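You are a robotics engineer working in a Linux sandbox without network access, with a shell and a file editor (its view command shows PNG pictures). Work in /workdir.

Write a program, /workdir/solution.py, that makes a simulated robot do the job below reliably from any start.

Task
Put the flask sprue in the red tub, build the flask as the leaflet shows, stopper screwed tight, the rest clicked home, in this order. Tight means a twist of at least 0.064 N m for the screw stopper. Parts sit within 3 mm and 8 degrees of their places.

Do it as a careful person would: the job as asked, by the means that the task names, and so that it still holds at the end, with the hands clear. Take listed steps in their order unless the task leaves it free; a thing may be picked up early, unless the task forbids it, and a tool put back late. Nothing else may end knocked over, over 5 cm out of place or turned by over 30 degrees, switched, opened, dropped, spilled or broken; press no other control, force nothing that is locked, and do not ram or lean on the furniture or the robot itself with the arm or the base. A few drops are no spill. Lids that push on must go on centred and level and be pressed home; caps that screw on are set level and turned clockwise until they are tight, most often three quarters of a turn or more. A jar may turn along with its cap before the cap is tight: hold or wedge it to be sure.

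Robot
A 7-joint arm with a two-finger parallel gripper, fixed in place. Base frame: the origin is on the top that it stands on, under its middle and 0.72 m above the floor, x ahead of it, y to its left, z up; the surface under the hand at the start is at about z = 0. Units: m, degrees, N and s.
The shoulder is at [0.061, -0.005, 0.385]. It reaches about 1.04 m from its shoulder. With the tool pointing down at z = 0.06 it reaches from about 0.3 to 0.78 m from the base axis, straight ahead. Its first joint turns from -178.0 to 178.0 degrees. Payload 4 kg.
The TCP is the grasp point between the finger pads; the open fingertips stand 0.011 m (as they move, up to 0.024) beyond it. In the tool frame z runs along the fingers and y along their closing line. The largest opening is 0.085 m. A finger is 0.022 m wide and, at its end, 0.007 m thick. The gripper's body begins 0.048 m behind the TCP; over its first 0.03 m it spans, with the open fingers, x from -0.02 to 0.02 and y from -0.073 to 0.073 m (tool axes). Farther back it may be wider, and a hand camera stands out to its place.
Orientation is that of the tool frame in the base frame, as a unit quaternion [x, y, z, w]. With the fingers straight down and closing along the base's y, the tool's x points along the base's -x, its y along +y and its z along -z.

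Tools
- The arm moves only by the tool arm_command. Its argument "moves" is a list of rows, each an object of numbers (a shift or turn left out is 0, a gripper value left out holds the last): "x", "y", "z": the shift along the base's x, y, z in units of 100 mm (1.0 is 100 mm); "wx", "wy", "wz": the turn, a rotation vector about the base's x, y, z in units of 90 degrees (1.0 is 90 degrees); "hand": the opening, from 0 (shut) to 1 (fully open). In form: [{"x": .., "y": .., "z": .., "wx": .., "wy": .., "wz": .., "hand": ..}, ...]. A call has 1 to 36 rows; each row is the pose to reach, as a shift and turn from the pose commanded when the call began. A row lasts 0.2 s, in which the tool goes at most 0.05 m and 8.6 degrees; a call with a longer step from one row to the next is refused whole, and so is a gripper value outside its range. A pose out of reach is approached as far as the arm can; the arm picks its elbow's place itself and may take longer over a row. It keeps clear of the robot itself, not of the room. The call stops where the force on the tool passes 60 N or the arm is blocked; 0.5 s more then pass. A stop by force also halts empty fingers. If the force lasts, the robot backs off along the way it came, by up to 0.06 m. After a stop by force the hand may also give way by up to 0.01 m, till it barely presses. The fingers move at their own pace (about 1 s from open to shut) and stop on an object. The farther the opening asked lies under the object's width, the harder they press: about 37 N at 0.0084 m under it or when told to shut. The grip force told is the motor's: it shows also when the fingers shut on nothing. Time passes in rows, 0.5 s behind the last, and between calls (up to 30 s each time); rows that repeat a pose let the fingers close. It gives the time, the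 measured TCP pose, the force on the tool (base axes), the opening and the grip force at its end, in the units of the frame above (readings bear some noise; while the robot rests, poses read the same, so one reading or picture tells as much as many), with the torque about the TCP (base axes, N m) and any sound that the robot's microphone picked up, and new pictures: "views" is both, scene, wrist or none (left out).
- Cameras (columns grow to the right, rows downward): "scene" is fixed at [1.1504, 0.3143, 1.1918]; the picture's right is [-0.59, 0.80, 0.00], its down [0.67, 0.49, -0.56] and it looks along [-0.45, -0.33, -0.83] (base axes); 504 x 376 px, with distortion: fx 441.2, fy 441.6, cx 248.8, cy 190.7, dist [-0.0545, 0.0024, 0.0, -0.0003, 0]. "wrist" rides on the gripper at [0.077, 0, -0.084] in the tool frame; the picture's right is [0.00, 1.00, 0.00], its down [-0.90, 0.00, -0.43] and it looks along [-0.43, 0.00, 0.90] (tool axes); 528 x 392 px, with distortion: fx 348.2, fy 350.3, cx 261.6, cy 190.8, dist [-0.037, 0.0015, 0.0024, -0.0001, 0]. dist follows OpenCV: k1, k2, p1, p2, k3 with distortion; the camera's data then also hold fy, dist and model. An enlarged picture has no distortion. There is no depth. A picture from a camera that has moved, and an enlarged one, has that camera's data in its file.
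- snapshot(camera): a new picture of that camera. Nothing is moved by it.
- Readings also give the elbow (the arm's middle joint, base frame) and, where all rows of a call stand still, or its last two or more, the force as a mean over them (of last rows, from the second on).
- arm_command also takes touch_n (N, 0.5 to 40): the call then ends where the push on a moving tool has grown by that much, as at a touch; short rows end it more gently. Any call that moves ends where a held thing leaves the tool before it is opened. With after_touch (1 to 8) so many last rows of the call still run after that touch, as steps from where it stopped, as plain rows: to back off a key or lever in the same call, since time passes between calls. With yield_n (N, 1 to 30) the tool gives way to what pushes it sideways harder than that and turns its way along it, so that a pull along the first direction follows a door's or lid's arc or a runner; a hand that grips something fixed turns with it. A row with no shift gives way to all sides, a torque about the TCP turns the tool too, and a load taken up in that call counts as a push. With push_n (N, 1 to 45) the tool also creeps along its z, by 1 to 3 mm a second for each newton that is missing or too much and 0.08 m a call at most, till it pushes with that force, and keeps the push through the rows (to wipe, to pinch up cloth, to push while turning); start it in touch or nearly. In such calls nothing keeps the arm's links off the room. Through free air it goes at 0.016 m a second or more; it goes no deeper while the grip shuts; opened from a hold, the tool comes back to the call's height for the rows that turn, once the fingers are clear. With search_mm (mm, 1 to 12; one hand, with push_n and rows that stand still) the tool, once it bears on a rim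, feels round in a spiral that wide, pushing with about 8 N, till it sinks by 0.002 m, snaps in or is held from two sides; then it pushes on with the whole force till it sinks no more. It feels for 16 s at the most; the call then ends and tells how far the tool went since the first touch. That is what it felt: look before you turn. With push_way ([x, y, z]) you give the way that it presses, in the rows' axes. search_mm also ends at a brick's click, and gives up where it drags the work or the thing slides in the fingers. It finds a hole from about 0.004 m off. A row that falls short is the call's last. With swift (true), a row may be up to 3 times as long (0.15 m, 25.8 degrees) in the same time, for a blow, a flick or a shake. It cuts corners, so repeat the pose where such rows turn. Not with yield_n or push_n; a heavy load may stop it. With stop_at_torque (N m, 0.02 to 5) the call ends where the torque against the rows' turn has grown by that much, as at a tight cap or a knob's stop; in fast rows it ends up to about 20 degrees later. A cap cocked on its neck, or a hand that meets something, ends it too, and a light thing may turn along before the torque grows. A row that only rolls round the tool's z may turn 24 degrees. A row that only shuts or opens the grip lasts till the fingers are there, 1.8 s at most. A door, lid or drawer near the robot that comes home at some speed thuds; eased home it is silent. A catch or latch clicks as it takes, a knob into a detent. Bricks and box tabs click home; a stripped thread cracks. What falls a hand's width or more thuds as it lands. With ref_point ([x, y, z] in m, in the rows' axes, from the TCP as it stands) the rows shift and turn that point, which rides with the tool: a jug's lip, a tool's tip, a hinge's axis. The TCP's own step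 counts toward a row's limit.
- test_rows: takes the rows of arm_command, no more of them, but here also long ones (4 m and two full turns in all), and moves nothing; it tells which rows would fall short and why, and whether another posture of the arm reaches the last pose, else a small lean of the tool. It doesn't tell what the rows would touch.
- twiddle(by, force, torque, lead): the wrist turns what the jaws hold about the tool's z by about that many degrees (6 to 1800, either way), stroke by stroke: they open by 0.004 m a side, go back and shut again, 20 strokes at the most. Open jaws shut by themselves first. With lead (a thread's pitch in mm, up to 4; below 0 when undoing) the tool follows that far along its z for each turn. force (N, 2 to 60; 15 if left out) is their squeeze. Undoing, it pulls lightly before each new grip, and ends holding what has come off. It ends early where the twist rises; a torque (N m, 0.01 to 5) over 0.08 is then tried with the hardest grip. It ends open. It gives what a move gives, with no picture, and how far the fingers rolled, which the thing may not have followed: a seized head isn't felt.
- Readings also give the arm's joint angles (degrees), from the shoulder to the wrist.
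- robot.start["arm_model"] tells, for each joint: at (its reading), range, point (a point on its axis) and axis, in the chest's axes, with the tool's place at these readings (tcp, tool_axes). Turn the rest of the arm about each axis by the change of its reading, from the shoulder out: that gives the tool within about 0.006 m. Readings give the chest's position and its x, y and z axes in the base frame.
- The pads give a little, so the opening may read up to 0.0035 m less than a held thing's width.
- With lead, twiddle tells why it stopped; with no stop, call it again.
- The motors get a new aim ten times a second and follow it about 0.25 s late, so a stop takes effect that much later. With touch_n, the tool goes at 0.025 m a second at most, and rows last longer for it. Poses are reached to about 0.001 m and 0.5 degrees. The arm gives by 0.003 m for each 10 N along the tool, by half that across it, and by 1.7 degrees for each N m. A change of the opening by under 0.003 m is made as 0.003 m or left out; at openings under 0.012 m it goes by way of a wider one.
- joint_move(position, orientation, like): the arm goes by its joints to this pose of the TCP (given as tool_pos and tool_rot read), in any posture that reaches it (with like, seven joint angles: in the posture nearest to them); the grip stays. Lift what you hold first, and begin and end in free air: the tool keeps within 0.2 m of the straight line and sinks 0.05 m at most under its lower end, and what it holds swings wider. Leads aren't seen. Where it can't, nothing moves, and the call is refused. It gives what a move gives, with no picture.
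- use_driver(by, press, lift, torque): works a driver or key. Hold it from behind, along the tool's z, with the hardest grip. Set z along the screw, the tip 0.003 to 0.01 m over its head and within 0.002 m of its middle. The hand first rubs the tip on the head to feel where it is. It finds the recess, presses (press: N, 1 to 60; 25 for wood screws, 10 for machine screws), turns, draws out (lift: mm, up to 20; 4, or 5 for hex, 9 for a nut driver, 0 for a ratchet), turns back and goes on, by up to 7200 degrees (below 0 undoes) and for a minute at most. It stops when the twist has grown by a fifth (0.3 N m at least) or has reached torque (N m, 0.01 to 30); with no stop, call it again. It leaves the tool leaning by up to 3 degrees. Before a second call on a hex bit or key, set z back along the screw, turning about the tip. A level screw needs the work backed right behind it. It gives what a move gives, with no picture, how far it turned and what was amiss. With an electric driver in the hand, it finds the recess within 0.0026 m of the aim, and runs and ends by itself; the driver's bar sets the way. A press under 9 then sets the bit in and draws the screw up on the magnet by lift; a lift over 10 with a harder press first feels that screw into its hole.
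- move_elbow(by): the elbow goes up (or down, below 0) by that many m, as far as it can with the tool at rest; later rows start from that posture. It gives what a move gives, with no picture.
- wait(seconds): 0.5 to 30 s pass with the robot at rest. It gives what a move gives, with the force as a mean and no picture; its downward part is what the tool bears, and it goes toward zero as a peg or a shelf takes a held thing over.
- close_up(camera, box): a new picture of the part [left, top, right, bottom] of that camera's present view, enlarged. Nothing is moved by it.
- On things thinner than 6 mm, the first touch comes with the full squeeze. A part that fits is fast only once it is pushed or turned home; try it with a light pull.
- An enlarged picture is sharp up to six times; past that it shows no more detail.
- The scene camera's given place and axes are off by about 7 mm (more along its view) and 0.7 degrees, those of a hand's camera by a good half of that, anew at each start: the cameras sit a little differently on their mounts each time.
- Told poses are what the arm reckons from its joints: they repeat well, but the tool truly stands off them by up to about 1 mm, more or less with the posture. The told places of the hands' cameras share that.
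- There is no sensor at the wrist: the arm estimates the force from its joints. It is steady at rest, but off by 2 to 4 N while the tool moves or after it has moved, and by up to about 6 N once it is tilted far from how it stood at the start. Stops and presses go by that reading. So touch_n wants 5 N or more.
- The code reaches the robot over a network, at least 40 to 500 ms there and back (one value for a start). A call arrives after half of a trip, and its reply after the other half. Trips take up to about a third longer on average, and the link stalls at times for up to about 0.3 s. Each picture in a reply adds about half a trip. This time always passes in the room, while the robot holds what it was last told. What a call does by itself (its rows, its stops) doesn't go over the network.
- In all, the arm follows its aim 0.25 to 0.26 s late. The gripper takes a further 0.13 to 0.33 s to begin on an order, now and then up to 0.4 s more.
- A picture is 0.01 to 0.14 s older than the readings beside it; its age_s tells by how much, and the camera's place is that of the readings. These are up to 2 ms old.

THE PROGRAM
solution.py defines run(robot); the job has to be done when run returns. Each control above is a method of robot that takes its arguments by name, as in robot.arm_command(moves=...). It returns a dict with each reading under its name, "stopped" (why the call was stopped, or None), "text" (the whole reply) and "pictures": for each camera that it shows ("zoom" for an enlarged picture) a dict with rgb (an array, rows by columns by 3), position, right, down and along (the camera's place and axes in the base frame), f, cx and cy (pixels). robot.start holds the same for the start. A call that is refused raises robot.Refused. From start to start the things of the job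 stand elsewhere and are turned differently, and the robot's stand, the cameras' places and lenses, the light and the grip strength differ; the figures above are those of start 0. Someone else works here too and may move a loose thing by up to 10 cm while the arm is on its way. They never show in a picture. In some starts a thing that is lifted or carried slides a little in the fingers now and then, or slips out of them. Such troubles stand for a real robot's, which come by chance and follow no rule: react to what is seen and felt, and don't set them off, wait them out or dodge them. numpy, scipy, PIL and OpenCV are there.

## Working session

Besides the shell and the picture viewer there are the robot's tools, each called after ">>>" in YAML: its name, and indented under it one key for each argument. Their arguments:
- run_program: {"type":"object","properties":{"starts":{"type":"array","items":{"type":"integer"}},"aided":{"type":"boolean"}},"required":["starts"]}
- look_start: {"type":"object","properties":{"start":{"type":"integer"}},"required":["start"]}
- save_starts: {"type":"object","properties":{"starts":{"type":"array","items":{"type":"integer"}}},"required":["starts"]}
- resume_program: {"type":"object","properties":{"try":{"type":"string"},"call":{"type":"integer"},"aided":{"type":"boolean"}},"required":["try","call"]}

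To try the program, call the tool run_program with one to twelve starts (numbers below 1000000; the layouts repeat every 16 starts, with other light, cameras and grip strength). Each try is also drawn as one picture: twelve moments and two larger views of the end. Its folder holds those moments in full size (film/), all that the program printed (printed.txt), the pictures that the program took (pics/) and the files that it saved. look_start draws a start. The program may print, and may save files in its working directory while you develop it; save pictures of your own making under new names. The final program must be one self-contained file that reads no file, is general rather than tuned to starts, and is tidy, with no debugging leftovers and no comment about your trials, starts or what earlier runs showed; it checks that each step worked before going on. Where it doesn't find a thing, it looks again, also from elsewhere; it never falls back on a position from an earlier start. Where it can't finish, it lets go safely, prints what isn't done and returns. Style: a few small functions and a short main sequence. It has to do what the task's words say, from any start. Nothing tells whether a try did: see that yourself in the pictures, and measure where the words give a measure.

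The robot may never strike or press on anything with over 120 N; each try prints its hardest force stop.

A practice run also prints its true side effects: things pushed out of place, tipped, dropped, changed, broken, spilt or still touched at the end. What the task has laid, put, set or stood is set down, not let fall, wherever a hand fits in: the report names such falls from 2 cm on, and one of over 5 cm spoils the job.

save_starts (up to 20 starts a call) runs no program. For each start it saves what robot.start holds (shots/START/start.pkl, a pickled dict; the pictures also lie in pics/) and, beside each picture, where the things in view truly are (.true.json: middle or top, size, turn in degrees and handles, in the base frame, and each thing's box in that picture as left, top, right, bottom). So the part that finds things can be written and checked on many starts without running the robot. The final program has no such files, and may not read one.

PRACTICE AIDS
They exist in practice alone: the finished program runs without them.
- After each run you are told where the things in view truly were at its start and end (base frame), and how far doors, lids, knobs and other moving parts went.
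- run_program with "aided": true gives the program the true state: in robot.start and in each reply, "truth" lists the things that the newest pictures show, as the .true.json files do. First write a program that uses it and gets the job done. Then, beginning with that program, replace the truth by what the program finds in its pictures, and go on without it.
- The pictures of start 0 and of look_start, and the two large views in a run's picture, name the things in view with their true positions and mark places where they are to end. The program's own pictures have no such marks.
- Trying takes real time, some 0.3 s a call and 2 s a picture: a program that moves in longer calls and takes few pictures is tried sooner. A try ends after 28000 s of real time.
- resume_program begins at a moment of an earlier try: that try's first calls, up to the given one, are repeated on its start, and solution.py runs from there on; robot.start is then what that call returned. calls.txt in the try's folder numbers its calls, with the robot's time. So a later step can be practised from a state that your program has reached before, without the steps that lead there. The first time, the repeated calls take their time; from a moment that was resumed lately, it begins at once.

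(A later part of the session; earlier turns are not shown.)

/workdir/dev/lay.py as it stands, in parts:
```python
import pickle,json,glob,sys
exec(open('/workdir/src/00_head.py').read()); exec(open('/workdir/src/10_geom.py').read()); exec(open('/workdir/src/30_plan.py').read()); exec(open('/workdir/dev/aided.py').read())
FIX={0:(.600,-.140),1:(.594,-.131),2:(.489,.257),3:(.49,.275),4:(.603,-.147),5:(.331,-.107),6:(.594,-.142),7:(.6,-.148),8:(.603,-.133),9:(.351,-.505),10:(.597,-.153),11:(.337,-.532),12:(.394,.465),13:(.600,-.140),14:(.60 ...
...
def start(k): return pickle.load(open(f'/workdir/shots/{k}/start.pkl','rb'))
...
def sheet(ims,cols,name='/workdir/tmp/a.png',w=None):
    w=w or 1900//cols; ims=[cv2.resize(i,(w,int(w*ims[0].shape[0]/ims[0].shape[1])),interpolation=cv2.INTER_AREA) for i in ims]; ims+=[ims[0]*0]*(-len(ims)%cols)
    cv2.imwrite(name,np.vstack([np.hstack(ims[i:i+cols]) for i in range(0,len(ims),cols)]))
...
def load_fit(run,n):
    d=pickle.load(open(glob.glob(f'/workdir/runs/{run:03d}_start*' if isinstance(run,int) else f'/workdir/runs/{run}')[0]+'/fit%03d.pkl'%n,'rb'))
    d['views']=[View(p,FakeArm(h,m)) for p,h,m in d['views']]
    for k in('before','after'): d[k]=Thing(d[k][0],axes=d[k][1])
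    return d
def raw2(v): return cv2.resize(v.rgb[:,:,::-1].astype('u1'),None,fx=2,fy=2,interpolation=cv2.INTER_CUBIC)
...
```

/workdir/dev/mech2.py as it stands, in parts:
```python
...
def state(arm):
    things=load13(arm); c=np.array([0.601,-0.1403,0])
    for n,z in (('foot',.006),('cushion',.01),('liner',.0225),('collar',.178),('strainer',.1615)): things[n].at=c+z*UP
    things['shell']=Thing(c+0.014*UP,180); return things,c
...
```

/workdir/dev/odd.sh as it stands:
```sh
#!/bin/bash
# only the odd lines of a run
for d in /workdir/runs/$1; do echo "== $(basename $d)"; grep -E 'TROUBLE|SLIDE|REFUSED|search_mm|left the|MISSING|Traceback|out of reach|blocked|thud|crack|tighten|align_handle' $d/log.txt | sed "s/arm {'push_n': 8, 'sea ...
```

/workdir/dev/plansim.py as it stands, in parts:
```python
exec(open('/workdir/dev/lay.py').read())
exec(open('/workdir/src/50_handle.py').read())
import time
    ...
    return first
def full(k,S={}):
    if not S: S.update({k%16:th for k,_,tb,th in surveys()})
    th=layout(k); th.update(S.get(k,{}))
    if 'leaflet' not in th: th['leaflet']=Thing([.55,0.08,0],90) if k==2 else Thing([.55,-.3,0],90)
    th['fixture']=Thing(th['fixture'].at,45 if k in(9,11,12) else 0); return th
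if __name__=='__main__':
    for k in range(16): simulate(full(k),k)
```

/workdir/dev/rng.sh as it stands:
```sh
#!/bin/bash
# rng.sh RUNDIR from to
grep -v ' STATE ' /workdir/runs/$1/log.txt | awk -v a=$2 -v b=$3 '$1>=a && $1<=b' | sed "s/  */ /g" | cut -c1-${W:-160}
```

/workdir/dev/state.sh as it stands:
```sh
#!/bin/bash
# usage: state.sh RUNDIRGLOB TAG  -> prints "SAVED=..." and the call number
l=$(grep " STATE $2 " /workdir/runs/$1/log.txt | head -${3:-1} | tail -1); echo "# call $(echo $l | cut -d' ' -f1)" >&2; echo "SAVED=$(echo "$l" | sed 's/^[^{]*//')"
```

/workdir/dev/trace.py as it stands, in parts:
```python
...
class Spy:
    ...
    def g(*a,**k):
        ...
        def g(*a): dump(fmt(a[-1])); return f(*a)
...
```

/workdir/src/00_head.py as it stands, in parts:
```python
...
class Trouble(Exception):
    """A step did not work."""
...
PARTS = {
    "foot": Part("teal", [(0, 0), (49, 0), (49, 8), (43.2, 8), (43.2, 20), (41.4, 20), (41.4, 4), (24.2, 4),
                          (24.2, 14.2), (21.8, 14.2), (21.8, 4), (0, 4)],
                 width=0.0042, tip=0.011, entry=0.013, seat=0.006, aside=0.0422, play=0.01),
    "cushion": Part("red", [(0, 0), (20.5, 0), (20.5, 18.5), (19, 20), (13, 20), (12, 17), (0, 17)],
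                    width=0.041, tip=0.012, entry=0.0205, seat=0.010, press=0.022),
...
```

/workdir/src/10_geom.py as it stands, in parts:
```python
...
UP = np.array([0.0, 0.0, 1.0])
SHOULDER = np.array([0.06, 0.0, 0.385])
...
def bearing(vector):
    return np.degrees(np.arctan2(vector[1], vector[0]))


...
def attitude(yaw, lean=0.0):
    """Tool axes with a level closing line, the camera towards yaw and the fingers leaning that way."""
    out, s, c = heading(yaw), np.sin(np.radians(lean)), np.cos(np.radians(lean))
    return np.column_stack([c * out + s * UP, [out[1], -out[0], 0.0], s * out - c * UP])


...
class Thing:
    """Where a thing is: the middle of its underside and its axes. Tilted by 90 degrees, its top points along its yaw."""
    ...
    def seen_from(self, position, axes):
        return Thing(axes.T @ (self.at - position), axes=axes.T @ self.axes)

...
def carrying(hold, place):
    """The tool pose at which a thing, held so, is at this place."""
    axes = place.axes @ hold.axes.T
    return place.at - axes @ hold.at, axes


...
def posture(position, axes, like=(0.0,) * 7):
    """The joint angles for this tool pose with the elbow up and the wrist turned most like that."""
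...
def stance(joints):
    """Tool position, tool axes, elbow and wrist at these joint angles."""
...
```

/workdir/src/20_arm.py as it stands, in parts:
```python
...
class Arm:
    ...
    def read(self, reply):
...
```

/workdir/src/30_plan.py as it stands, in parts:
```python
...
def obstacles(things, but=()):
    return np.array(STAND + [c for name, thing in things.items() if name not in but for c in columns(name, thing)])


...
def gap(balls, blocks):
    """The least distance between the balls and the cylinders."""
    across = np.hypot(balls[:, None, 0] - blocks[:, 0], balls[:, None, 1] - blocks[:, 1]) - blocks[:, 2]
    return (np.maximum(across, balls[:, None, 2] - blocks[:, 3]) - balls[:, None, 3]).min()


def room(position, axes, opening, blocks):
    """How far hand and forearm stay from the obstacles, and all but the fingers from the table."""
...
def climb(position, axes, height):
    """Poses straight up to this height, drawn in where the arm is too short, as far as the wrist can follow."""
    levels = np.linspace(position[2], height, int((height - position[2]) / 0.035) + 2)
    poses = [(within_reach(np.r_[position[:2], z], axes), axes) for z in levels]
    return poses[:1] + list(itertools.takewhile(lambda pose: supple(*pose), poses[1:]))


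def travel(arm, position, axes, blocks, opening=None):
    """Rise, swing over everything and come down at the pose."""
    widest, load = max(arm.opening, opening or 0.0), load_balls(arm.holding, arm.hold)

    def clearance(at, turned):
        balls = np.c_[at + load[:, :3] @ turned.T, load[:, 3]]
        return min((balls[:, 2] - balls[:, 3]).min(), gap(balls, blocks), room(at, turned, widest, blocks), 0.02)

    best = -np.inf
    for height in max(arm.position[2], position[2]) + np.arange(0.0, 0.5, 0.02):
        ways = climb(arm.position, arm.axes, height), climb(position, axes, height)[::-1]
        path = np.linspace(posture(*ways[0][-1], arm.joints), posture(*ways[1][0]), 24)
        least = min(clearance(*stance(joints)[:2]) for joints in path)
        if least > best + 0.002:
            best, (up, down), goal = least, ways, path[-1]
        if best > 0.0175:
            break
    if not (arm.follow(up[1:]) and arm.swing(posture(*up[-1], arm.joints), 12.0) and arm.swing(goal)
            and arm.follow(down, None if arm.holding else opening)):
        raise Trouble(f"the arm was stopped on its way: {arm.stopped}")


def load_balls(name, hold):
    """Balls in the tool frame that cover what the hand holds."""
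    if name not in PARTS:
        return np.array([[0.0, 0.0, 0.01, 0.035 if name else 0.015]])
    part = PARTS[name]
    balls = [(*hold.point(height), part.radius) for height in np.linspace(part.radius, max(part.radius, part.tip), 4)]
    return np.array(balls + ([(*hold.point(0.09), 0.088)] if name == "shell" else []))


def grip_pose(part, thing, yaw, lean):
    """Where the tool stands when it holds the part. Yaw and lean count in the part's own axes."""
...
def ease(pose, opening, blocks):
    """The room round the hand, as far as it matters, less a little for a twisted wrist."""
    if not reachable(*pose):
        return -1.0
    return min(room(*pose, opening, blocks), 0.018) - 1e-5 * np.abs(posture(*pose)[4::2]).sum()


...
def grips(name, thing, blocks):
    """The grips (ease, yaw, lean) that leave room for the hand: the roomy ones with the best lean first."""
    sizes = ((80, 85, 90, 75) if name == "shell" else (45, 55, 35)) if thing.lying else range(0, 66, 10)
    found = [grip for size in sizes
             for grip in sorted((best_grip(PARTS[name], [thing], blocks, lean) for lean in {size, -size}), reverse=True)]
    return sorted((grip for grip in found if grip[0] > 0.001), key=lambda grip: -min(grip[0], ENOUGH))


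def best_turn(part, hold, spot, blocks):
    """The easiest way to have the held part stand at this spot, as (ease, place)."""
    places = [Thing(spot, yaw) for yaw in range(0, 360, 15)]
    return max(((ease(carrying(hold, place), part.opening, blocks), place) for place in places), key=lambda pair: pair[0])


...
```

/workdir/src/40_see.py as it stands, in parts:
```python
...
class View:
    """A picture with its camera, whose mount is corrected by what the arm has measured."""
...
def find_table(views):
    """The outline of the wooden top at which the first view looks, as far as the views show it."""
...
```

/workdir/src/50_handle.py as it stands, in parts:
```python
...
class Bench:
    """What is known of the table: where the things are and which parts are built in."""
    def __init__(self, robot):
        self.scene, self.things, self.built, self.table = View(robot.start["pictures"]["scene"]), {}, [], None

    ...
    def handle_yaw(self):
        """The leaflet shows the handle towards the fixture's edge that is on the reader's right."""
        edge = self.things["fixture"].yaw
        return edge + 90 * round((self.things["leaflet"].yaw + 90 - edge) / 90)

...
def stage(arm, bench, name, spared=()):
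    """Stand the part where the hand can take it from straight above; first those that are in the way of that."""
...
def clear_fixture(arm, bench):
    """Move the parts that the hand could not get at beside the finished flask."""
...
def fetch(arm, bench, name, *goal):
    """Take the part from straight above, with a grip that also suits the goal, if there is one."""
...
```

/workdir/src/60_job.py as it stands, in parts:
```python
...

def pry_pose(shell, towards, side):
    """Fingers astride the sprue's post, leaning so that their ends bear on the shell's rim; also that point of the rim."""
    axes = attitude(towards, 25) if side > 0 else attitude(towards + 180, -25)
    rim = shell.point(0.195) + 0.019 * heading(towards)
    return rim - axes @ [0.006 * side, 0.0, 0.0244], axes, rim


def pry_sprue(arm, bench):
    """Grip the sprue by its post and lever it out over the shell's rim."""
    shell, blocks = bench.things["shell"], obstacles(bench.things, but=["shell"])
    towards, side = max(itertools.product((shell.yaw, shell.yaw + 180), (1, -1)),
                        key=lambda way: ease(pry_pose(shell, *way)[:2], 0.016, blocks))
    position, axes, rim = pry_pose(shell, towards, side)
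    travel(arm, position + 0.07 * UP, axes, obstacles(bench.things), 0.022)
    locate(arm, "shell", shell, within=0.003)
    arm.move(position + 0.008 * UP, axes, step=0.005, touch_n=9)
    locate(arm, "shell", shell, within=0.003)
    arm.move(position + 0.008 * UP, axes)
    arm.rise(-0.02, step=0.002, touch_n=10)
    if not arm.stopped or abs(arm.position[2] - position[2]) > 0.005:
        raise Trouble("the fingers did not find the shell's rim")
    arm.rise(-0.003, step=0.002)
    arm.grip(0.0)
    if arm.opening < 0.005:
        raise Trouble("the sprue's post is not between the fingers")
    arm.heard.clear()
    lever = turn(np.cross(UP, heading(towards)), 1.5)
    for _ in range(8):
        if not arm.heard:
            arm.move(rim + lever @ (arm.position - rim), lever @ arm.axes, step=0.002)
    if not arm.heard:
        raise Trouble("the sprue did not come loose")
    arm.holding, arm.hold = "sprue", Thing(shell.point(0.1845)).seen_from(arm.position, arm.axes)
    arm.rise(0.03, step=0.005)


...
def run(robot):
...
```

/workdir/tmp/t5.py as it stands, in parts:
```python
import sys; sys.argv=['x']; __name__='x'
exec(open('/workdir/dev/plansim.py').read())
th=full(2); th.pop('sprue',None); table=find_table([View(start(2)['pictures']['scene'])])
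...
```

```bash
cd /workdir
W=190 dev/odd.sh '04[23]_*' | grep -v -E 'tighten|align_handle|did not come loose|search'
```

```text
== 042_start0
273 590 !! TROUBLE in pick_up : the collar is not held
331 717 !! TROUBLE in pick_up : the collar is not held
528 1185 !! TROUBLE in set_on : the shell does not go in
== 042_start13
341 729 !! TROUBLE in set_on : the shell does not go in
404 873 !! TROUBLE in measure_shell : the shell is not where it was
486 1103 !! TROUBLE in set_on : the shell does not go in
567 1282 !! TROUBLE in locate : the shell is not where it was
== 042_start8
 91 171 !! TROUBLE in measure_shell : the shell is not where it was
134 226 !! TROUBLE in stage : the hand cannot get at the shell
185 334 !! TROUBLE in locate : the shell is not where it was
227 384 !! TROUBLE in stage : the hand cannot get at the shell
== 043_start1
 80 148 ~SLIDE shell arm_command by(tool) (1.1 -0.4 -1.8) by(base) (1.1 1.6 -0.8) tilt 87 3 z100 w50.7 sq35
 81 150 ~SLIDE shell arm_command by(tool) (1.4 -2.7 3.2) by(base) (-4.1 -0.1 -1.9) tilt 3 0 z98 w66.0 sq0
400 689 !! TROUBLE in locate : the collar is not where it was w20.3 sq0
488 838 ~SLIDE collar arm_command by(tool) (0.0 -4.8 -0.1) by(base) (1.3 4.6 0.1) tilt 0 1 z191 w20.3 sq0
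515 889 !! TROUBLE in pick_up : the strainer is not held w37.2 sq4
614 1069 ~SLIDE shell joint_move by(tool) (-1.3 1.5 1.0) by(base) (-2.0 0.4 -1.0) tilt 0 0 z324 w50.7 sq36
621 1086 ~SLIDE shell arm_command by(tool) (-2.3 0.8 -1.2) by(base) (-1.8 1.6 1.2) tilt 0 1 z112 w50.4 sq36
646 1146 ~SLIDE gasket arm_command by(tool) (-1.5 -1.6 0.5) by(base) (-1.1 1.9 -0.5) tilt 0 0 z221 w9.1 sq26
648 1147 ~SLIDE gasket arm_command by(tool) (-8.2 -0.8 9.2) by(base) (-7.6 2.8 -9.3) tilt 0 36 z212 w3.1 sq0
648 1147 arm (597.3 -159.3 246.8) F [-0.7, 0.5, 0.1] w3.1 the held thing left the tool; the commanded pose is now the measured one
649 1148 ~SLIDE gasket arm_command by(tool) (1.7 -1.5 -6.9) by(base) (2.0 1.0 6.9) tilt 36 23 z211 w3.1 sq0
650 1166 ~SLIDE gasket arm_command by(tool) (3.1 4.2 -10.9) by(base) (1.7 -4.9 10.9) tilt 23 41 z216 w0.0 sq1
651 1167 ~SLIDE gasket arm_command by(tool) (0.6 -2.7 6.3) by(base) (1.4 2.5 -6.3) tilt 41 20 z210 w3.1 sq0
653 1170 ~SLIDE gasket arm_command by(tool) (0.8 7.0 -0.1) by(base) (-1.1 -7.0 0.1) tilt 20 20 z211 w17.2 sq0
801 1508 ~SLIDE spring arm_command by(tool) (-1.3 0.2 1.8) by(base) (-1.3 0.2 -1.8) tilt 0 0 z220 w26.8 sq0
866 1638 ~SLIDE inner cup arm_command by(tool) (-0.2 -2.0 0.4) by(base) (0.3 2.0 -0.4) tilt 0 0 z224 w49.1 sq18
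905 1709 ~SLIDE cup arm_command by(tool) (1.0 -1.1 1.6) by(base) (1.3 0.8 -1.6) tilt 0 0 z220 w83.2 sq0
== 043_start10
 80 171 ~SLIDE shell arm_command by(tool) (-3.5 2.0 8.4) by(base) (-6.1 -6.2 -3.5) tilt 85 0 z98 w65.9 sq0
297 598 ~SLIDE liner arm_command by(tool) (-2.1 -0.9 -1.2) by(base) (-2.4 0.9 -0.0) tilt 0 0 z85 w52.4 sq0
373 734 ~SLIDE collar arm_command by(tool) (0.0 -4.8 9.2) by(base) (1.3 4.7 -9.1) tilt 0 2 z183 w20.9 sq0
456 915 ~SLIDE shell arm_command by(tool) (-0.2 1.5 -1.3) by(base) (-1.5 -0.2 1.3) tilt 0 0 z112 w65.7 sq0
484 979 ~SLIDE gasket arm_command by(tool) (-0.9 -1.6 4.4) by(base) (-0.5 1.8 -4.4) tilt 0 0 z204 w17.2 sq0
652 1377 ~SLIDE spring arm_command by(tool) (0.9 0.7 2.4) by(base) (0.7 -0.9 -2.4) tilt 0 0 z221 w26.7 sq0
703 1474 ~SLIDE button arm_command by(tool) (1.1 0.3 -3.3) by(base) (1.0 -0.6 3.3) tilt 0 0 z228 w36.0 sq0
795 1654 ~SLIDE cup arm_command by(tool) (-0.7 -0.1 -2.5) by(base) (-0.7 0.3 2.5) tilt 0 0 z219 w69.2 sq21
797 1657 ~SLIDE cup arm_command by(tool) (1.3 1.4 -2.0) by(base) (0.9 -1.7 2.0) tilt 0 0 z219 w83.2 sq0
== 043_start2
 82 184 ~SLIDE shell arm_command by(tool) (-2.2 1.4 2.6) by(base) (-0.2 -2.6 -2.7) tilt 87 0 z98 w65.9 sq0
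116 256 REFUSED joint_move it found no way there; nothing moved
285 589 ~SLIDE collar arm_command by(tool) (0.3 -1.3 8.3) by(base) (-0.4 1.2 -8.3) tilt 0 0 z183 w20.8 sq0
394 829 ~SLIDE gasket arm_command by(tool) (0.8 2.3 3.3) by(base) (1.9 -1.6 -3.3) tilt 1 1 z205 w17.3 sq0
== 043_start3
== 043_start5
 79 154 ~SLIDE shell arm_command by(tool) (-1.9 2.6 0.1) by(base) (1.1 -2.4 -1.8) tilt 87 0 z98 w66.1 sq0
353 623 !! TROUBLE in locate : the collar is not where it was w20.9 sq0
416 724 ~SLIDE collar arm_command by(tool) (-1.0 -4.3 8.8) by(base) (1.2 4.2 -8.8) tilt 1 2 z183 w20.9 sq0
503 889 !! TROUBLE in add_part : the shell did not click home w50.8 sq27
578 1028 ~SLIDE shell joint_move by(tool) (0.1 0.7 3.9) by(base) (-0.5 -0.4 -3.9) tilt 0 0 z321 w50.5 sq33
595 1104 ~SLIDE shell arm_command by(tool) (-0.1 -0.6 -1.9) by(base) (0.4 0.4 1.9) tilt 0 0 z115 w50.5 sq33
599 1124 !! TROUBLE in set_on : the shell does not go in w50.5 sq33
601 1127 ~SLIDE shell arm_command by(tool) (1.7 1.1 -0.4) by(base) (0.2 -2.0 0.4) tilt 0 1 z315 w50.5 sq32
683 1283 !! TROUBLE in add_part : the shell did not click home w50.8 sq34
789 1482 ~SLIDE gasket arm_command by(tool) (-29.5 82.6 160.6) by(base) (-78.6 -38.0 -160.8) tilt 0 180 z4 w3.2 sq0
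789 1482 arm (301.2 -303.2 188.7) F [-0.9, 2.4, 0.4] w3.2 the held thing left the tool; the commanded pose is now the measured one
789 1482 !! TROUBLE in set_on : the arm was stopped on its way: the held thing left the tool; the commanded pose is now the measured one w3.2 sq0
851 1576 ~SLIDE gasket arm_command by(tool) (0.5 1.0 5.1) by(base) (-0.0 -1.2 -5.1) tilt 180 180 z203 w17.1 sq0
1063 2053 ~SLIDE spring arm_command by(tool) (-0.3 0.5 2.6) by(base) (-0.4 -0.3 -2.6) tilt 0 0 z221 w27.3 sq0
1157 2226 ~SLIDE cup joint_move by(tool) (-0.4 0.9 2.0) by(base) (-0.6 -0.7 -2.0) tilt 0 1 z311 w69.3 sq18
== 043_start9
 76 142 ~SLIDE shell joint_move by(tool) (0.1 1.3 1.5) by(base) (0.2 -1.4 -1.5) tilt 81 50 z310 w50.8 sq36
 78 148 ~SLIDE shell joint_move by(tool) (-2.3 -2.3 -6.2) by(base) (1.9 5.9 3.3) tilt 50 33 z108 w50.4 sq36
 79 151 ~SLIDE shell joint_move by(tool) (-4.3 -2.5 -16.2) by(base) (10.7 13.0 -1.3) tilt 33 5 z197 w50.4 sq35
 82 156 ~SLIDE shell arm_command by(tool) (-4.1 -1.4 -8.6) by(base) (6.0 7.2 -2.6) tilt 5 0 z98 w65.6 sq0
 86 164 joi (472.8 -504.8 287.3) F [-2.4, -1.0, 0.9] w65.6 heard: thud, thud, thud, thud
 90 172 !! TROUBLE in look_for : the shell is not where it was w85.2 sq0
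134 234 found 9 views; foot(555.2 -535.1 0.0)y0 strainer(407.7 -438.5 0.0)y0 shell MISSING spring(864.7 -678.8 0.0)y0 button(404.2 -244.2 0.0)y0
153 284 found 13 views; foot(555.2 -535.1 0.0)y0 strainer(407.7 -438.5 0.0)y0 shell MISSING spring(864.7 -678.8 0.0)y0 button MISSING
173 346 found 17 views; foot(556.2 -535.5 0.0)y0 strainer(412.1 -436.0 0.0)y0 shell MISSING spring(247.8 -381.3 0.0)y0 button MISSING
173 346 !! TROUBLE in remove_sprue : the shell was not found w85.2 sq0
219 436 found 9 views; foot(555.7 -535.1 0.0)y0 strainer(407.9 -438.4 0.0)y0 shell MISSING spring(637.0 -475.0 0.0)y0 button MISSING
239 492 found 13 views; foot(556.3 -535.4 0.0)y0 strainer(408.0 -438.4 0.0)y0 shell MISSING spring(439.6 -718.6 0.0)y0 button MISSING
258 546 found 17 views; foot(556.4 -535.5 0.0)y0 strainer(411.6 -437.0 0.0)y0 shell MISSING spring(248.9 -380.3 0.0)y0 button MISSING
258 546 !! TROUBLE in remove_sprue : the shell was not found w85.2 sq0
303 634 found 9 views; foot(555.5 -535.3 0.0)y0 strainer(408.1 -438.1 0.0)y0 shell MISSING spring(625.4 -473.2 0.0)y0 button MISSING
323 689 found 13 views; foot(556.5 -535.7 0.0)y0 strainer(408.0 -438.2 0.0)y0 shell MISSING spring(646.4 -488.7 0.0)y0 button MISSING
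342 744 found 17 views; strainer(411.4 -437.2 0.0)y0 shell MISSING spring(905.3 -654.3 0.0)y0 button MISSING
342 744 !! TROUBLE in remove_sprue : the shell was not found w85.2 sq0
```

```bash
cd /workdir && awk '/add_part gasket/,/add_part stopper/' runs/043_start5/log.txt | grep -v STATE | sed 's/  */ /g' | cut -c1-170 | head -70
```

```text
777 1462 add_part gasket
777 1462 pick_up gasket 315 0
781 1472 fit#62 gasket moved (-0.8 -0.5 0.0) sharp 0.49
781 1472 locate gasket (313.1 -290.4 0.0)y0 -> (312.3 -290.9 0.0)y0 | TRUE(312.0 -291.0 0.0) y29.0 t0
785 1476 fit#63 gasket moved (0.5 0.1 0.0) sharp 0.42
785 1476 locate gasket (312.3 -290.9 0.0)y0 -> (312.8 -290.8 0.0)y0 | TRUE(312.0 -291.0 0.0) y29.0 t0
789 1482 ~SLIDE gasket arm_command by(tool) (-29.5 82.6 160.6) by(base) (-78.6 -38.0 -160.8) tilt 0 180 z4 w3.2 sq0
789 1482 arm (301.2 -303.2 188.7) F [-0.9, 2.4, 0.4] w3.2 stopped in row 4: the held thing left the tool; the commanded pose is now the measured one
789 1482 !! TROUBLE in set_on : the arm was stopped on its way: stopped in row 4: the held thing left the tool; the commanded pose is now the measured one w3.2 sq0
789 1482 recover
791 1484 survey
831 1537 found 9 views; 
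831 1537 add_part gasket
831 1537 pick_up gasket 300 0
836 1556 fit#64 gasket moved (-1.4 -0.5 0.0) sharp 0.49
836 1556 locate gasket (237.2 -328.7 0.0)y0 -> (235.7 -329.1 0.0)y0 | TRUE(235.0 -329.0 4.0) y-154.0 t180
840 1561 fit#65 gasket moved (0.0 0.2 0.0) sharp 0.42
840 1561 locate gasket (235.7 -329.1 0.0)y0 -> (235.7 -328.9 0.0)y0 | TRUE(235.0 -329.0 4.0) y-154.0 t180
847 1571 fit#66 gasket moved (0.8 -0.5 1.3) sharp 0.29
847 1571 fit#67 gasket moved (1.1 -0.7 2.4) sharp 0.30
847 1571 measure_hold -> None | (350.5 -108.9 216.2)y30 w9.3 sq22 TRUE(351.0 -109.0 221.0) y-123.0 t179
850 1575 arm (342.5 -124.3 233.2) F [-1.7, 1.8, 3.0] w9.3 touch
850 1575 set_on gasket (351.2 -109.0 205.0)y30 -> None | (351.1 -109.2 204.1)y30 w9.3 sq23 TRUE(351.0 -109.0 209.0) y-123.0 t180
851 1576 ~SLIDE gasket arm_command by(tool) (0.5 1.0 5.1) by(base) (-0.0 -1.2 -5.1) tilt 180 180 z203 w17.1 sq0
852 1578 let_go -> None | (351.1 -109.2 204.1)y30 TRUE(351.0 -110.0 203.0) y-122.0 t180
856 1584 arm {'push_n': 30.0} (352.3 -109.2 231.0) F [-4.4, 2.8, 30.7] w22.0
857 1587 arm {'push_n': 30.0} (353.5 -107.9 231.1) F [-0.4, 9.0, 29.8] w15.7
859 1590 press gasket -> -0.0001993 | TRUE(351.0 -110.0 203.0) y-122.0 t180
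867 1610 fit#68 gasket moved (0.0 -0.4 -1.1) sharp 0.33
867 1610 measure_part gasket -> -0.001324 | (351.2 -109.6 197.7)y0 TRUE(351.0 -110.0 203.0) y-122.0 t180
867 1610 add_part stopper
```

```bash
cd /workdir && cat > tmp/v.py <<'EOF'
exec(open('/workdir/dev/lay.py').read())
ims=[raw2(load_fit('043_start5',n)['views'][0]) for n in (62,63,64,65)]
sheet(ims,2,w=800)
EOF
python tmp/v.py
```

```text
(no output)
```

View /workdir/tmp/a.png

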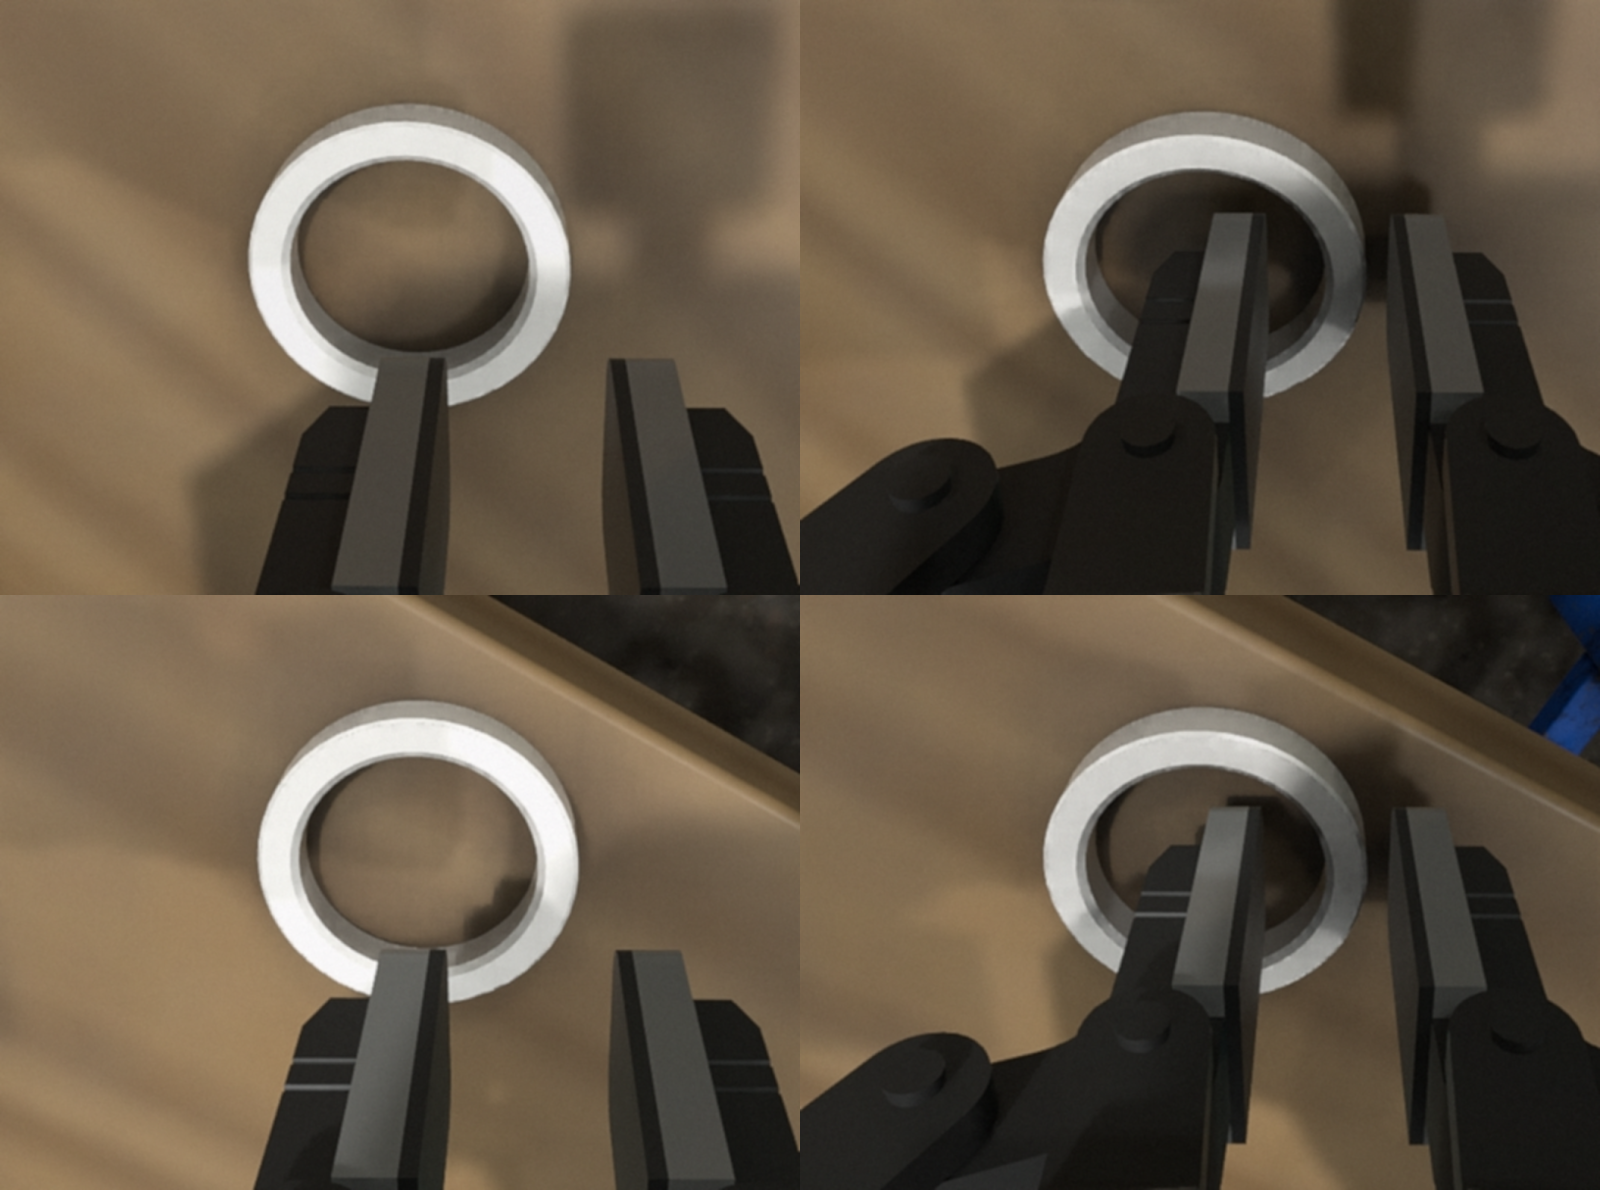

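```bash
cd /workdir && grep -n -E 'heard|TROUBLE|add_part|push_n.: (2|3|1[2-9])' runs/043_start5/log.txt | grep -v STATE | sed 's/  */ /g' | cut -d: -f2- | cut -c1-150 | tail -42; for r in 042_start0 043_start1 043_start2 043_start10; do echo == $r;  awk '/add_part shell/,0' runs/$r/log.txt | grep -E 'heard|add_part (gasket|button|cup|shell)|push_n.: (2|3|1[2-9])' | grep -v STATE | sed 's/  */ /g' | cut -c1-120; done
```

```text
113 212 !! TROUBLE in pry_sprue : the sprue did not come loose w8.1 sq33
180 329 arm (538.9 -146.6 216.8) F [-1.1, 1.1, 4.9] w8.1 heard: pop
190 348 add_part foot
220 396 add_part cushion
278 493 add_part liner
327 578 add_part collar
353 623 !! TROUBLE in locate : the collar is not where it was w20.9 sq0
395 678 add_part collar
432 756 add_part strainer
469 822 add_part shell
501 886 arm {'push_n': 22.0} (353.0 -111.0 222.9) F [-2.2, 1.8, 21.3] w50.8
502 888 arm {'push_n': 22.0} (352.8 -110.7 223.0) F [-2.0, 1.6, 21.1] w50.8
503 889 !! TROUBLE in add_part : the shell did not click home w50.8 sq27
556 968 add_part shell
599 1124 !! TROUBLE in set_on : the shell does not go in w50.5 sq33
652 1203 add_part shell
681 1279 arm {'push_n': 22.0} (351.6 -110.2 222.7) F [-1.9, 1.4, 20.3] w50.8
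682 1282 arm {'push_n': 22.0} (351.8 -109.8 222.7) F [-2.0, 0.7, 20.9] w50.8
683 1283 !! TROUBLE in add_part : the shell did not click home w50.8 sq34
736 1360 add_part shell
765 1437 arm {'push_n': 22.0} (353.0 -109.9 222.8) F [-2.4, 1.1, 19.6] w50.8
766 1439 arm {'push_n': 22.0} (351.5 -109.5 222.1) F [-3.5, 2.2, 20.2] w50.8 heard: snap
777 1462 add_part gasket
789 1482 !! TROUBLE in set_on : the arm was stopped on its way: stopped in row 4: the held thing left the tool; the commanded pose is now the measured
831 1537 add_part gasket
856 1584 arm {'push_n': 30.0} (352.3 -109.2 231.0) F [-4.4, 2.8, 30.7] w22.0
857 1587 arm {'push_n': 30.0} (353.5 -107.9 231.1) F [-0.4, 9.0, 29.8] w15.7
867 1610 add_part stopper
1044 2024 add_part spring
1072 2075 add_part button
1091 2106 arm {'push_n': 12.0} (351.4 -109.6 251.0) F [-1.5, 0.4, 12.4] w21.5 heard: snap
1107 2136 add_part inner cup
1142 2199 add_part cup
1163 2235 arm {'push_n': 14.0} (351.6 -109.5 221.9) F [-3.5, -0.4, 13.2] w69.3
1164 2237 arm {'push_n': 14.0} (351.8 -109.6 221.7) F [-3.6, -0.3, 13.2] w69.3
1170 2247 arm (351.1 -109.3 270.4) F [-1.1, 2.0, 4.2] w0.0 heard: snap touch
== 042_start0
493 1063 add_part shell
582 1296 add_part shell
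610 1382 arm {'push_n': 22.0} (602.1 -139.7 221.9) F [-3.9, 2.3, 21.7] w50.8 heard: snap
621 1411 add_part gasket
645 1458 arm {'push_n': 30.0} (602.4 -140.0 231.0) F [-7.6, 3.8, 30.8] w22.0 heard: snap
1005 2357 add_part button
1024 2395 arm {'push_n': 12.0} (601.5 -140.7 251.7) F [-1.4, 2.7, 11.5] w22.0 heard: snap
1075 2514 add_part cup
1094 2554 arm {'push_n': 14.0} (601.8 -140.0 216.1) F [0.0, 1.2, 11.1] w69.1 heard: snap
== 043_start1
593 1019 add_part shell
621 1086 arm {'push_n': 22.0} (603.8 -143.0 222.8) F [-6.8, 2.1, 21.6] w50.4 heard: snap
632 1109 add_part gasket
658 1179 arm {'push_n': 30.0} (605.1 -139.9 231.6) F [-9.0, 2.4, 33.7] w20.8 heard: snap
810 1530 add_part button
829 1562 arm {'push_n': 12.0} (601.6 -142.3 252.5) F [-2.8, 1.7, 11.3] w21.6
830 1564 arm {'push_n': 12.0} (601.7 -142.3 252.5) F [-2.7, 1.7, 11.1] w21.6
837 1575 arm {'push_n': 12.0} (601.8 -142.7 260.5) F [-1.5, -0.4, 11.8] w0.0
838 1577 arm {'push_n': 12.0} (601.9 -142.6 260.5) F [-1.5, -0.3, 11.8] w0.0
867 1640 arm (601.8 -142.6 242.1) F [-0.4, 0.3, 2.5] w64.5 heard: snap
881 1668 add_part cup
902 1704 arm {'push_n': 14.0} (601.2 -142.3 220.4) F [-2.4, 1.5, 12.8] w68.9
903 1706 arm {'push_n': 14.0} (601.3 -142.3 220.3) F [-1.9, 1.2, 13.6] w68.9
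910 1717 arm {'push_n': 14.0} (601.0 -143.3 269.1) F [-2.2, 0.4, 12.8] w0.0 heard: snap
== 043_start2
336 697 add_part shell
364 769 arm {'push_n': 22.0} (500.9 260.4 222.6) F [-2.9, -1.5, 20.4] w50.9 heard: snap
375 794 add_part gasket
399 839 arm {'push_n': 30.0} (500.9 260.1 231.0) F [-6.6, -3.9, 29.1] w22.1 heard: snap
625 1400 add_part button
644 1436 arm {'push_n': 12.0} (500.7 260.5 250.8) F [-2.4, -3.7, 11.5] w22.1 heard: snap
695 1540 add_part cup
714 1580 arm {'push_n': 14.0} (500.5 260.2 219.0) F [-1.7, -2.9, 12.5] w69.1 heard: snap
== 043_start10
426 840 add_part shell
454 912 arm {'push_n': 22.0} (602.0 -141.8 222.3) F [-5.5, 1.2, 21.2] w51.2 heard: snap
465 935 add_part gasket
489 988 arm {'push_n': 30.0} (604.1 -140.2 231.6) F [-6.9, 2.7, 29.4] w21.6 heard: snap
661 1400 add_part button
701 1471 arm {'push_n': 12.0} (602.3 -141.2 250.1) F [-1.5, -0.9, 11.6] w22.0 heard: snap
754 1576 add_part cup
795 1654 arm {'push_n': 14.0} (602.8 -141.3 216.6) F [-2.9, -0.2, 11.9] w69.2 heard: snap
```

```bash
cd /workdir && W=175 dev/rng.sh 043_start1 795 882 | grep -v 'fit#'; sed -n '/^86[4-8]/p' runs/043_start1/calls.txt | cut -c1-200
```

```text
797 1502 measure_hold -> None | (601.2 -141.4 234.5)y-15 w12.5 sq22 TRUE(600.0 -141.0 235.0) y-151.0 t0
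800 1507 set_on spring (601.6 -142.0 213.5)y-15 -> None | (601.7 -142.1 212.8)y-15 w12.5 sq21 TRUE(601.0 -141.0 213.0) y-151.0 t0
801 1508 ~SLIDE spring arm_command by(tool) (-1.3 0.2 1.8) by(base) (-1.3 0.2 -1.8) tilt 0 0 z220 w26.8 sq0
802 1510 let_go -> None | (601.7 -142.1 212.8)y-15 TRUE(600.0 -141.0 211.0) y-150.0 t0
810 1530 measure_part spring -> -0.0002833 | (601.0 -142.2 210.7)y-15 TRUE(600.0 -141.0 211.0) y-150.0 t0
810 1530 add_part button
810 1530 pick_up button 0 0
814 1539 locate button (422.0 -5.8 0.0)y0 -> (420.9 -6.9 0.0)y0 | TRUE(420.0 -6.0 0.0) y-74.0 t0
818 1544 locate button (420.9 -6.9 0.0)y0 -> (421.1 -7.1 0.0)y0 | TRUE(420.0 -6.0 0.0) y-74.0 t0
825 1555 measure_hold -> None | (601.1 -142.8 239.3)y-15 w21.6 sq22 TRUE(600.0 -142.0 239.0) y-89.0 t0
828 1559 arm (601.0 -142.3 252.7) F [-1.3, 0.8, 4.4] w21.6 touch
828 1559 set_on button (601.0 -142.2 220.0)y-15 -> None | (601.3 -142.4 221.0)y-15 w21.6 sq22 TRUE(600.0 -141.0 221.0) y-89.0 t0
829 1562 arm {'push_n': 12.0} (601.6 -142.3 252.5) F [-2.8, 1.7, 11.3] w21.6
830 1564 arm {'push_n': 12.0} (601.7 -142.3 252.5) F [-2.7, 1.7, 11.1] w21.6
833 1568 let_go -> None | (601.3 -142.4 221.9)y-15 TRUE(600.0 -141.0 221.0) y-91.0 t0
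837 1575 arm {'push_n': 12.0} (601.8 -142.7 260.5) F [-1.5, -0.4, 11.8] w0.0
838 1577 arm {'push_n': 12.0} (601.9 -142.6 260.5) F [-1.5, -0.3, 11.8] w0.0
840 1580 press button -> 0.001483 | TRUE(600.0 -141.0 221.0) y-91.0 t0
848 1600 measure_part button -> 0.0009916 | (601.0 -142.2 221.0)y0 TRUE(600.0 -141.0 221.0) y-91.0 t0
848 1600 add_part inner cup
848 1600 pick_up inner cup 240 0
852 1614 locate inner cup (622.0 -246.5 0.0)y0 -> (620.5 -246.6 0.0)y0 | TRUE(620.0 -245.0 0.0) y115.0 t0
856 1619 locate inner cup (620.5 -246.6 0.0)y0 -> (620.1 -246.7 0.0)y0 | TRUE(620.0 -245.0 0.0) y115.0 t0
863 1633 measure_hold -> None | (600.5 -142.1 243.8)y105 w49.1 sq18 TRUE(599.0 -141.0 244.0) y-140.0 t0
866 1638 ~SLIDE inner cup arm_command by(tool) (-0.2 -2.0 0.4) by(base) (0.3 2.0 -0.4) tilt 0 0 z224 w49.1 sq18
866 1638 arm (601.8 -142.6 242.2) F [-0.5, 0.3, 3.3] w49.1 touch
866 1638 set_on inner cup (601.0 -142.2 209.0)y105 -> None | (601.2 -142.6 209.2)y105 w49.1 sq18 TRUE(600.0 -141.0 209.0) y-140.0 t0
867 1640 arm (601.8 -142.6 242.1) F [-0.4, 0.3, 2.5] w64.5 heard: snap
868 1641 let_go -> None | (601.2 -142.6 209.2)y105 TRUE(600.0 -141.0 209.0) y-140.0 t0
873 1648 press inner cup -> 0.0006832 | TRUE(600.0 -141.0 209.0) y-140.0 t0
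881 1668 measure_part inner cup -> -0.0001001 | (601.1 -142.7 208.9)y0 TRUE(600.0 -141.0 209.0) y-140.0 t0
881 1668 add_part cup
881 1668 pick_up cup 0 0
864 1634.7 s arm_command
865 1635.5 s arm_command
866 1638.4 s arm_command
867 1639.6 s arm_command
868 1641.1 s arm_command
```

```bash
cd /workdir
cp -r src tmp/src_ctx5 && python - <<'EOF'
s=open('src/30_plan.py').read()
old=s[s.index('def travel('):s.index('def load_balls')]
new='''def raised(joints, height):
    """This posture with the shoulder lifted until the tool is about that high."""
    reach = stance(joints)[0] - SHOULDER
    wanted, now = np.degrees(np.arcsin(np.clip([height - SHOULDER[2], reach[2]] / np.linalg.norm(reach), -1.0, 1.0)))
    return joints - max(wanted - now, 0.0) * np.eye(7)[1]


def travel(arm, position, axes, blocks, opening=None):
    """Rise, swing over everything and come down at the pose."""
    widest, load = max(arm.opening, opening or 0.0), load_balls(arm.holding, arm.hold)

    def clearance(at, turned):
        balls = np.c_[at + load[:, :3] @ turned.T, load[:, 3]]
        return min((balls[:, 2] - balls[:, 3]).min(), gap(balls, blocks), room(at, turned, widest, blocks), 0.02)

    best = -np.inf
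    for height in max(arm.position[2], position[2]) + np.arange(0.0, 0.5, 0.02):
        ways = climb(arm.position, arm.axes, height), climb(position, axes, height)[::-1]
        ends = posture(*ways[0][-1], arm.joints), posture(*ways[1][0])
        over = [raised(end, height) for end in ends]
        least = min(clearance(*stance(joints)[:2]) for joints in np.linspace(*over, 24))
        if least > best + 0.002:
            best, (up, down), start, postures = least, ways, ends[0], [*over, ends[1]]
        if best > 0.0175:
            break
    if not (arm.follow(up[1:]) and arm.swing(start, 12.0) and arm.swing(postures[0], 12.0 if np.allclose(start, postures[0]) else 1.0)
            and all(map(arm.swing, postures[1:])) and arm.follow(down, None if arm.holding else opening)):
        raise Trouble(f"the arm was stopped on its way: {arm.stopped}")


'''
s=s.replace(old,new); open('src/30_plan.py','w').write(s)
EOF
cat > dev/travelsim.py <<'EOF'
exec(open('/workdir/dev/lay.py').read())
exec(open('/workdir/src/50_handle.py').read())
src=open('/workdir/dev/plansim.py').read(); exec(src[src.index('def full('):src.index("if __name__")])
import sys
FIX[9]=(.351,-.505)
class Sim:
    def __init__(s): s.position=np.array([.5,0,.42]); s.axes=attitude(0); s.joints=posture(s.position,s.axes); s.opening=.085; s.holding=s.hold=None; s.path=[]; s.stopped=None
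    def at(s,p,a,k): s.position,s.axes=p,a; s.path.append((p,a,k,s.joints[1]))
    def follow(s,poses,opening=None,**k):
        for p,a in poses: s.joints=posture(p,a,s.joints); s.at(p,a,'f')
        if opening is not None: s.opening=opening
        return True
    def swing(s,goal,near=1.0):
        if np.abs(goal-s.joints).max()>near:
            for j in np.linspace(s.joints,goal,20): s.joints=j; s.at(*stance(j)[:2],'j')
        return True
_t=travel
def travel(arm,p,a,blocks,opening=None,tag=''):
    arm.path=[]; w=max(arm.opening,opening or 0); _t(arm,p,a,blocks,opening); load=load_balls(arm.holding,arm.hold)
    def cl(at,tu):
        b=np.c_[at+load[:,:3]@tu.T,load[:,3]]; return min((b[:,2]-b[:,3]).min(),gap(b,blocks),room(at,tu,w,blocks))
    js=[(cl(x[0],x[1]),x[3]) for x in arm.path if x[2]=='j']
    if js and (min(js)[0]<0.012 or min(j[1] for j in js)<0): OUT.append('%s:%.0f(top%.0f,j2 %.0f)'%(tag,min(js)[0]*1e3,max(x[0][2] for x in arm.path)*1e3,min(j[1] for j in js)))
    arm.follow([(p,a)])
def pick_up(arm,bench,name,yaw,lean):
    part=PARTS[name]; th=bench.things; p,a=grip_pose(part,th[name],yaw,lean); above=(0.06 if th[name].lying else max(0.04,part.height-part.tip+0.015))*UP
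    travel(arm,p+above,a,obstacles(th),part.opening,'to '+name)
    arm.hold=th.pop(name).seen_from(p,a); arm.holding=name; arm.opening=part.width; arm.follow([(p+0.03*UP,a)])
def put_down(arm,bench,place):
    p,a=carrying(arm.hold,place); n=arm.holding; travel(arm,p+0.035*UP,a,obstacles(bench.things),None,'down '+n)
    bench.things[n]=place; arm.holding=None; arm.opening=PARTS[n].opening; arm.follow([(p+0.05*UP,a)])
    travel(arm,np.r_[place.at[:2],0.2+PARTS[n].height],attitude(bearing(place.at-SHOULDER)+90),obstacles(bench.things),0.085,'look '+n)
def measure_shell(*a): pass
def simulate(th,tag):
    global OUT; OUT=[]
    b=Bench.__new__(Bench); b.things=th; b.built=[]; th.pop('sprue',None); arm=Sim()
    b.table=find_table([View(start(tag%16)['pictures']['scene'])])
    try:
        if th['shell'].lying: stage(arm,b,'shell')
        s=th['shell']; ways=[ease(pry_pose(s,*w)[:2],0.016,obstacles(th,but=['shell'])) for w in itertools.product((s.yaw,s.yaw+180),(1,-1))]
        if max(ways)<0.015: OUT.append('PRY %.0f'%(max(ways)*1e3))
        for name in PARTS:
            if name=='liner': clear_fixture(arm,b)
            if name not in th: b.built.append(name); continue
            part=PARTS[name]; goal=Thing(th['fixture'].at+part.seat*UP,b.handle_yaw())
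            fetch(arm,b,name,*([goal] if name=='shell' else []))
            if name!='shell':
                e,goal=best_turn(part,arm.hold,goal.at,obstacles(th,but=b.built+['fixture']))
                if e<0.005: OUT.append('!!tight %s %.0f'%(name,e*1e3))
            p,a=carrying(arm.hold,goal); travel(arm,p+(part.entry+0.008-goal.at[2])*UP,a,obstacles(th),None,'on '+name)
            th[name]=goal; b.built.append(name); arm.holding=None; arm.follow([(p+0.07*UP,a)],0.085)
    except Trouble as e: OUT.append('TROUBLE '+str(e))
    print(tag,*OUT,flush=True)
s=open('/workdir/src/60_job.py').read(); exec(s[s.index('def pry_pose'):s.index('def pry_sprue')])
for k in map(int,sys.argv[1:]): simulate(full(k),k)
EOF
(python dev/travelsim.py 0 1 2 3 4 5 6 7 > tmp/o1 2>&1 &  python dev/travelsim.py 8 9 10 11 12 13 14 15 > tmp/o2 2>&1; wait); cat tmp/o1 tmp/o2
```

```text
0
1 to shell:100(top426,j2 -4)
2
3
4
5 on shell:29(top446,j2 -2)
6
7 to shell:113(top425,j2 -2)
8
9
10
11
12 to shell:-77(top761,j2 -5)
13
14
15 to shell:109(top426,j2 -2)
```

```bash
cd /workdir && cat > tmp/t.py <<'EOF'
import sys; sys.argv=['x']
exec(open('/workdir/dev/travelsim.py').read())
import subprocess
def saved(run,tag=''):
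    d={}; exec(subprocess.run(['dev/state.sh',run,tag],capture_output=True,text=True).stdout,d); d=d['SAVED']
    return {n:Thing(a,axes=np.array(x)) for n,(a,x) in d['things'].items()}
simulate(saved('043_start9'),9)
th=full(12); th.pop('sprue',None); print({n:(t.at.round(2),round(t.yaw)) for n,t in th.items() if n in('shell','leaflet','fixture')})
arm=Sim(); g=grips('shell',th['shell'],obstacles(th,but=['shell'])); print(g[:3])
p,a=grip_pose(PARTS['shell'],th['shell'],*g[0][1:]); OUT=[]; B=obstacles(th)
travel(arm,p+0.06*UP,a,B,0.065)
for x in arm.path[::4]: print(x[2],x[0].round(2),x[1][:,2].round(1),posture(x[0],x[1]).round(),round(room(x[0],x[1],0.085,B),3))
EOF
python tmp/t.py
```

```text
9
{'shell': (array([0.22, 0.26, 0.05]), 61), 'fixture': (array([0.39, 0.46, 0.  ]), 45), 'leaflet': (array([0.51, 0.37, 0.  ]), 140)}
[(np.float64(0.017988104462758805), np.float64(-61.0), 80), (np.float64(0.017987896453546946), np.float64(-61.0), 85), (np.float64(0.017987557369861077), np.float64(-61.0), 90)]
f [0.5  0.   0.45] [ 0.  0. -1.] [ 0. 17.  0. 77.  0. 86.  0.] -0.077
f [0.5  0.   0.59] [ 0.  0. -1.] [  0.  21.   0.  46.   0. 113.   0.] -0.077
j [0.48 0.   0.62] [ 0.1  0.  -1. ] [  0.  17.   0.  46.   0. 113.   0.] -0.06
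j [0.46 0.   0.66] [ 0.2  0.  -1. ] [  0.  11.   0.  46.   0. 113.   0.] -0.054
j [0.43 0.   0.7 ] [ 0.3  0.  -1. ] [  0.   6.   0.  46.   0. 113.   0.] -0.046
j [0.4  0.   0.73] [ 0.3  0.  -0.9] [  0.   1.   0.  46.   0. 113.   0.] -0.008
j [0.37 0.   0.76] [ 0.4  0.  -0.9] [  0.  -5.   0.  46.   0. 113.   0.] 0.02
j [0.37 0.05 0.76] [ 0.4  0.1 -0.9] [  9.  -4.   0.  45.   0. 113.   0.] 0.049
j [0.36 0.12 0.76] [ 0.4  0.2 -0.9] [ 22.  -2.   0.  44.   0. 113.   0.] 0.092
j [0.34 0.19 0.76] [ 0.4  0.2 -0.9] [ 35.  -1.   0.  42.   0. 113.   1.] 0.122
j [0.3  0.25 0.76] [ 0.3  0.3 -0.9] [ 47.   1.   0.  41.   0. 113.   1.] 0.12
j [0.24 0.31 0.76] [ 0.2  0.4 -0.9] [ 60.   2.   0.  39.   0. 113.   1.] 0.108
j [0.26 0.34 0.72] [ 0.2  0.3 -0.9] [ 60.   8.   0.  39.   0. 113.   1.] 0.108
j [0.28 0.37 0.67] [ 0.1  0.2 -1. ] [ 60.  15.   0.  39.   0. 113.   1.] 0.11
j [0.29 0.4  0.61] [ 0.   0.1 -1. ] [ 60.  23.   0.  39.   0. 113.   1.] 0.124
j [0.31 0.42 0.55] [-0. -0. -1.] [ 60.  30.   0.  39.   0. 113.   1.] 0.148
j [0.32 0.44 0.49] [-0.1 -0.2 -1. ] [ 60.  37.   0.  39.   0. 113.   1.] 0.176
f [0.32 0.44 0.39] [-0.1 -0.2 -1. ] [60. 36.  0. 60.  0. 94.  1.] 0.171
f [0.32 0.44 0.25] [-0.1 -0.2 -1. ] [60. 42.  0. 75.  0. 73.  1.] 0.139
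f [0.32 0.44 0.11] [-0.1 -0.2 -1. ] [60. 53.  0. 81.  0. 56.  1.] 0.018
```

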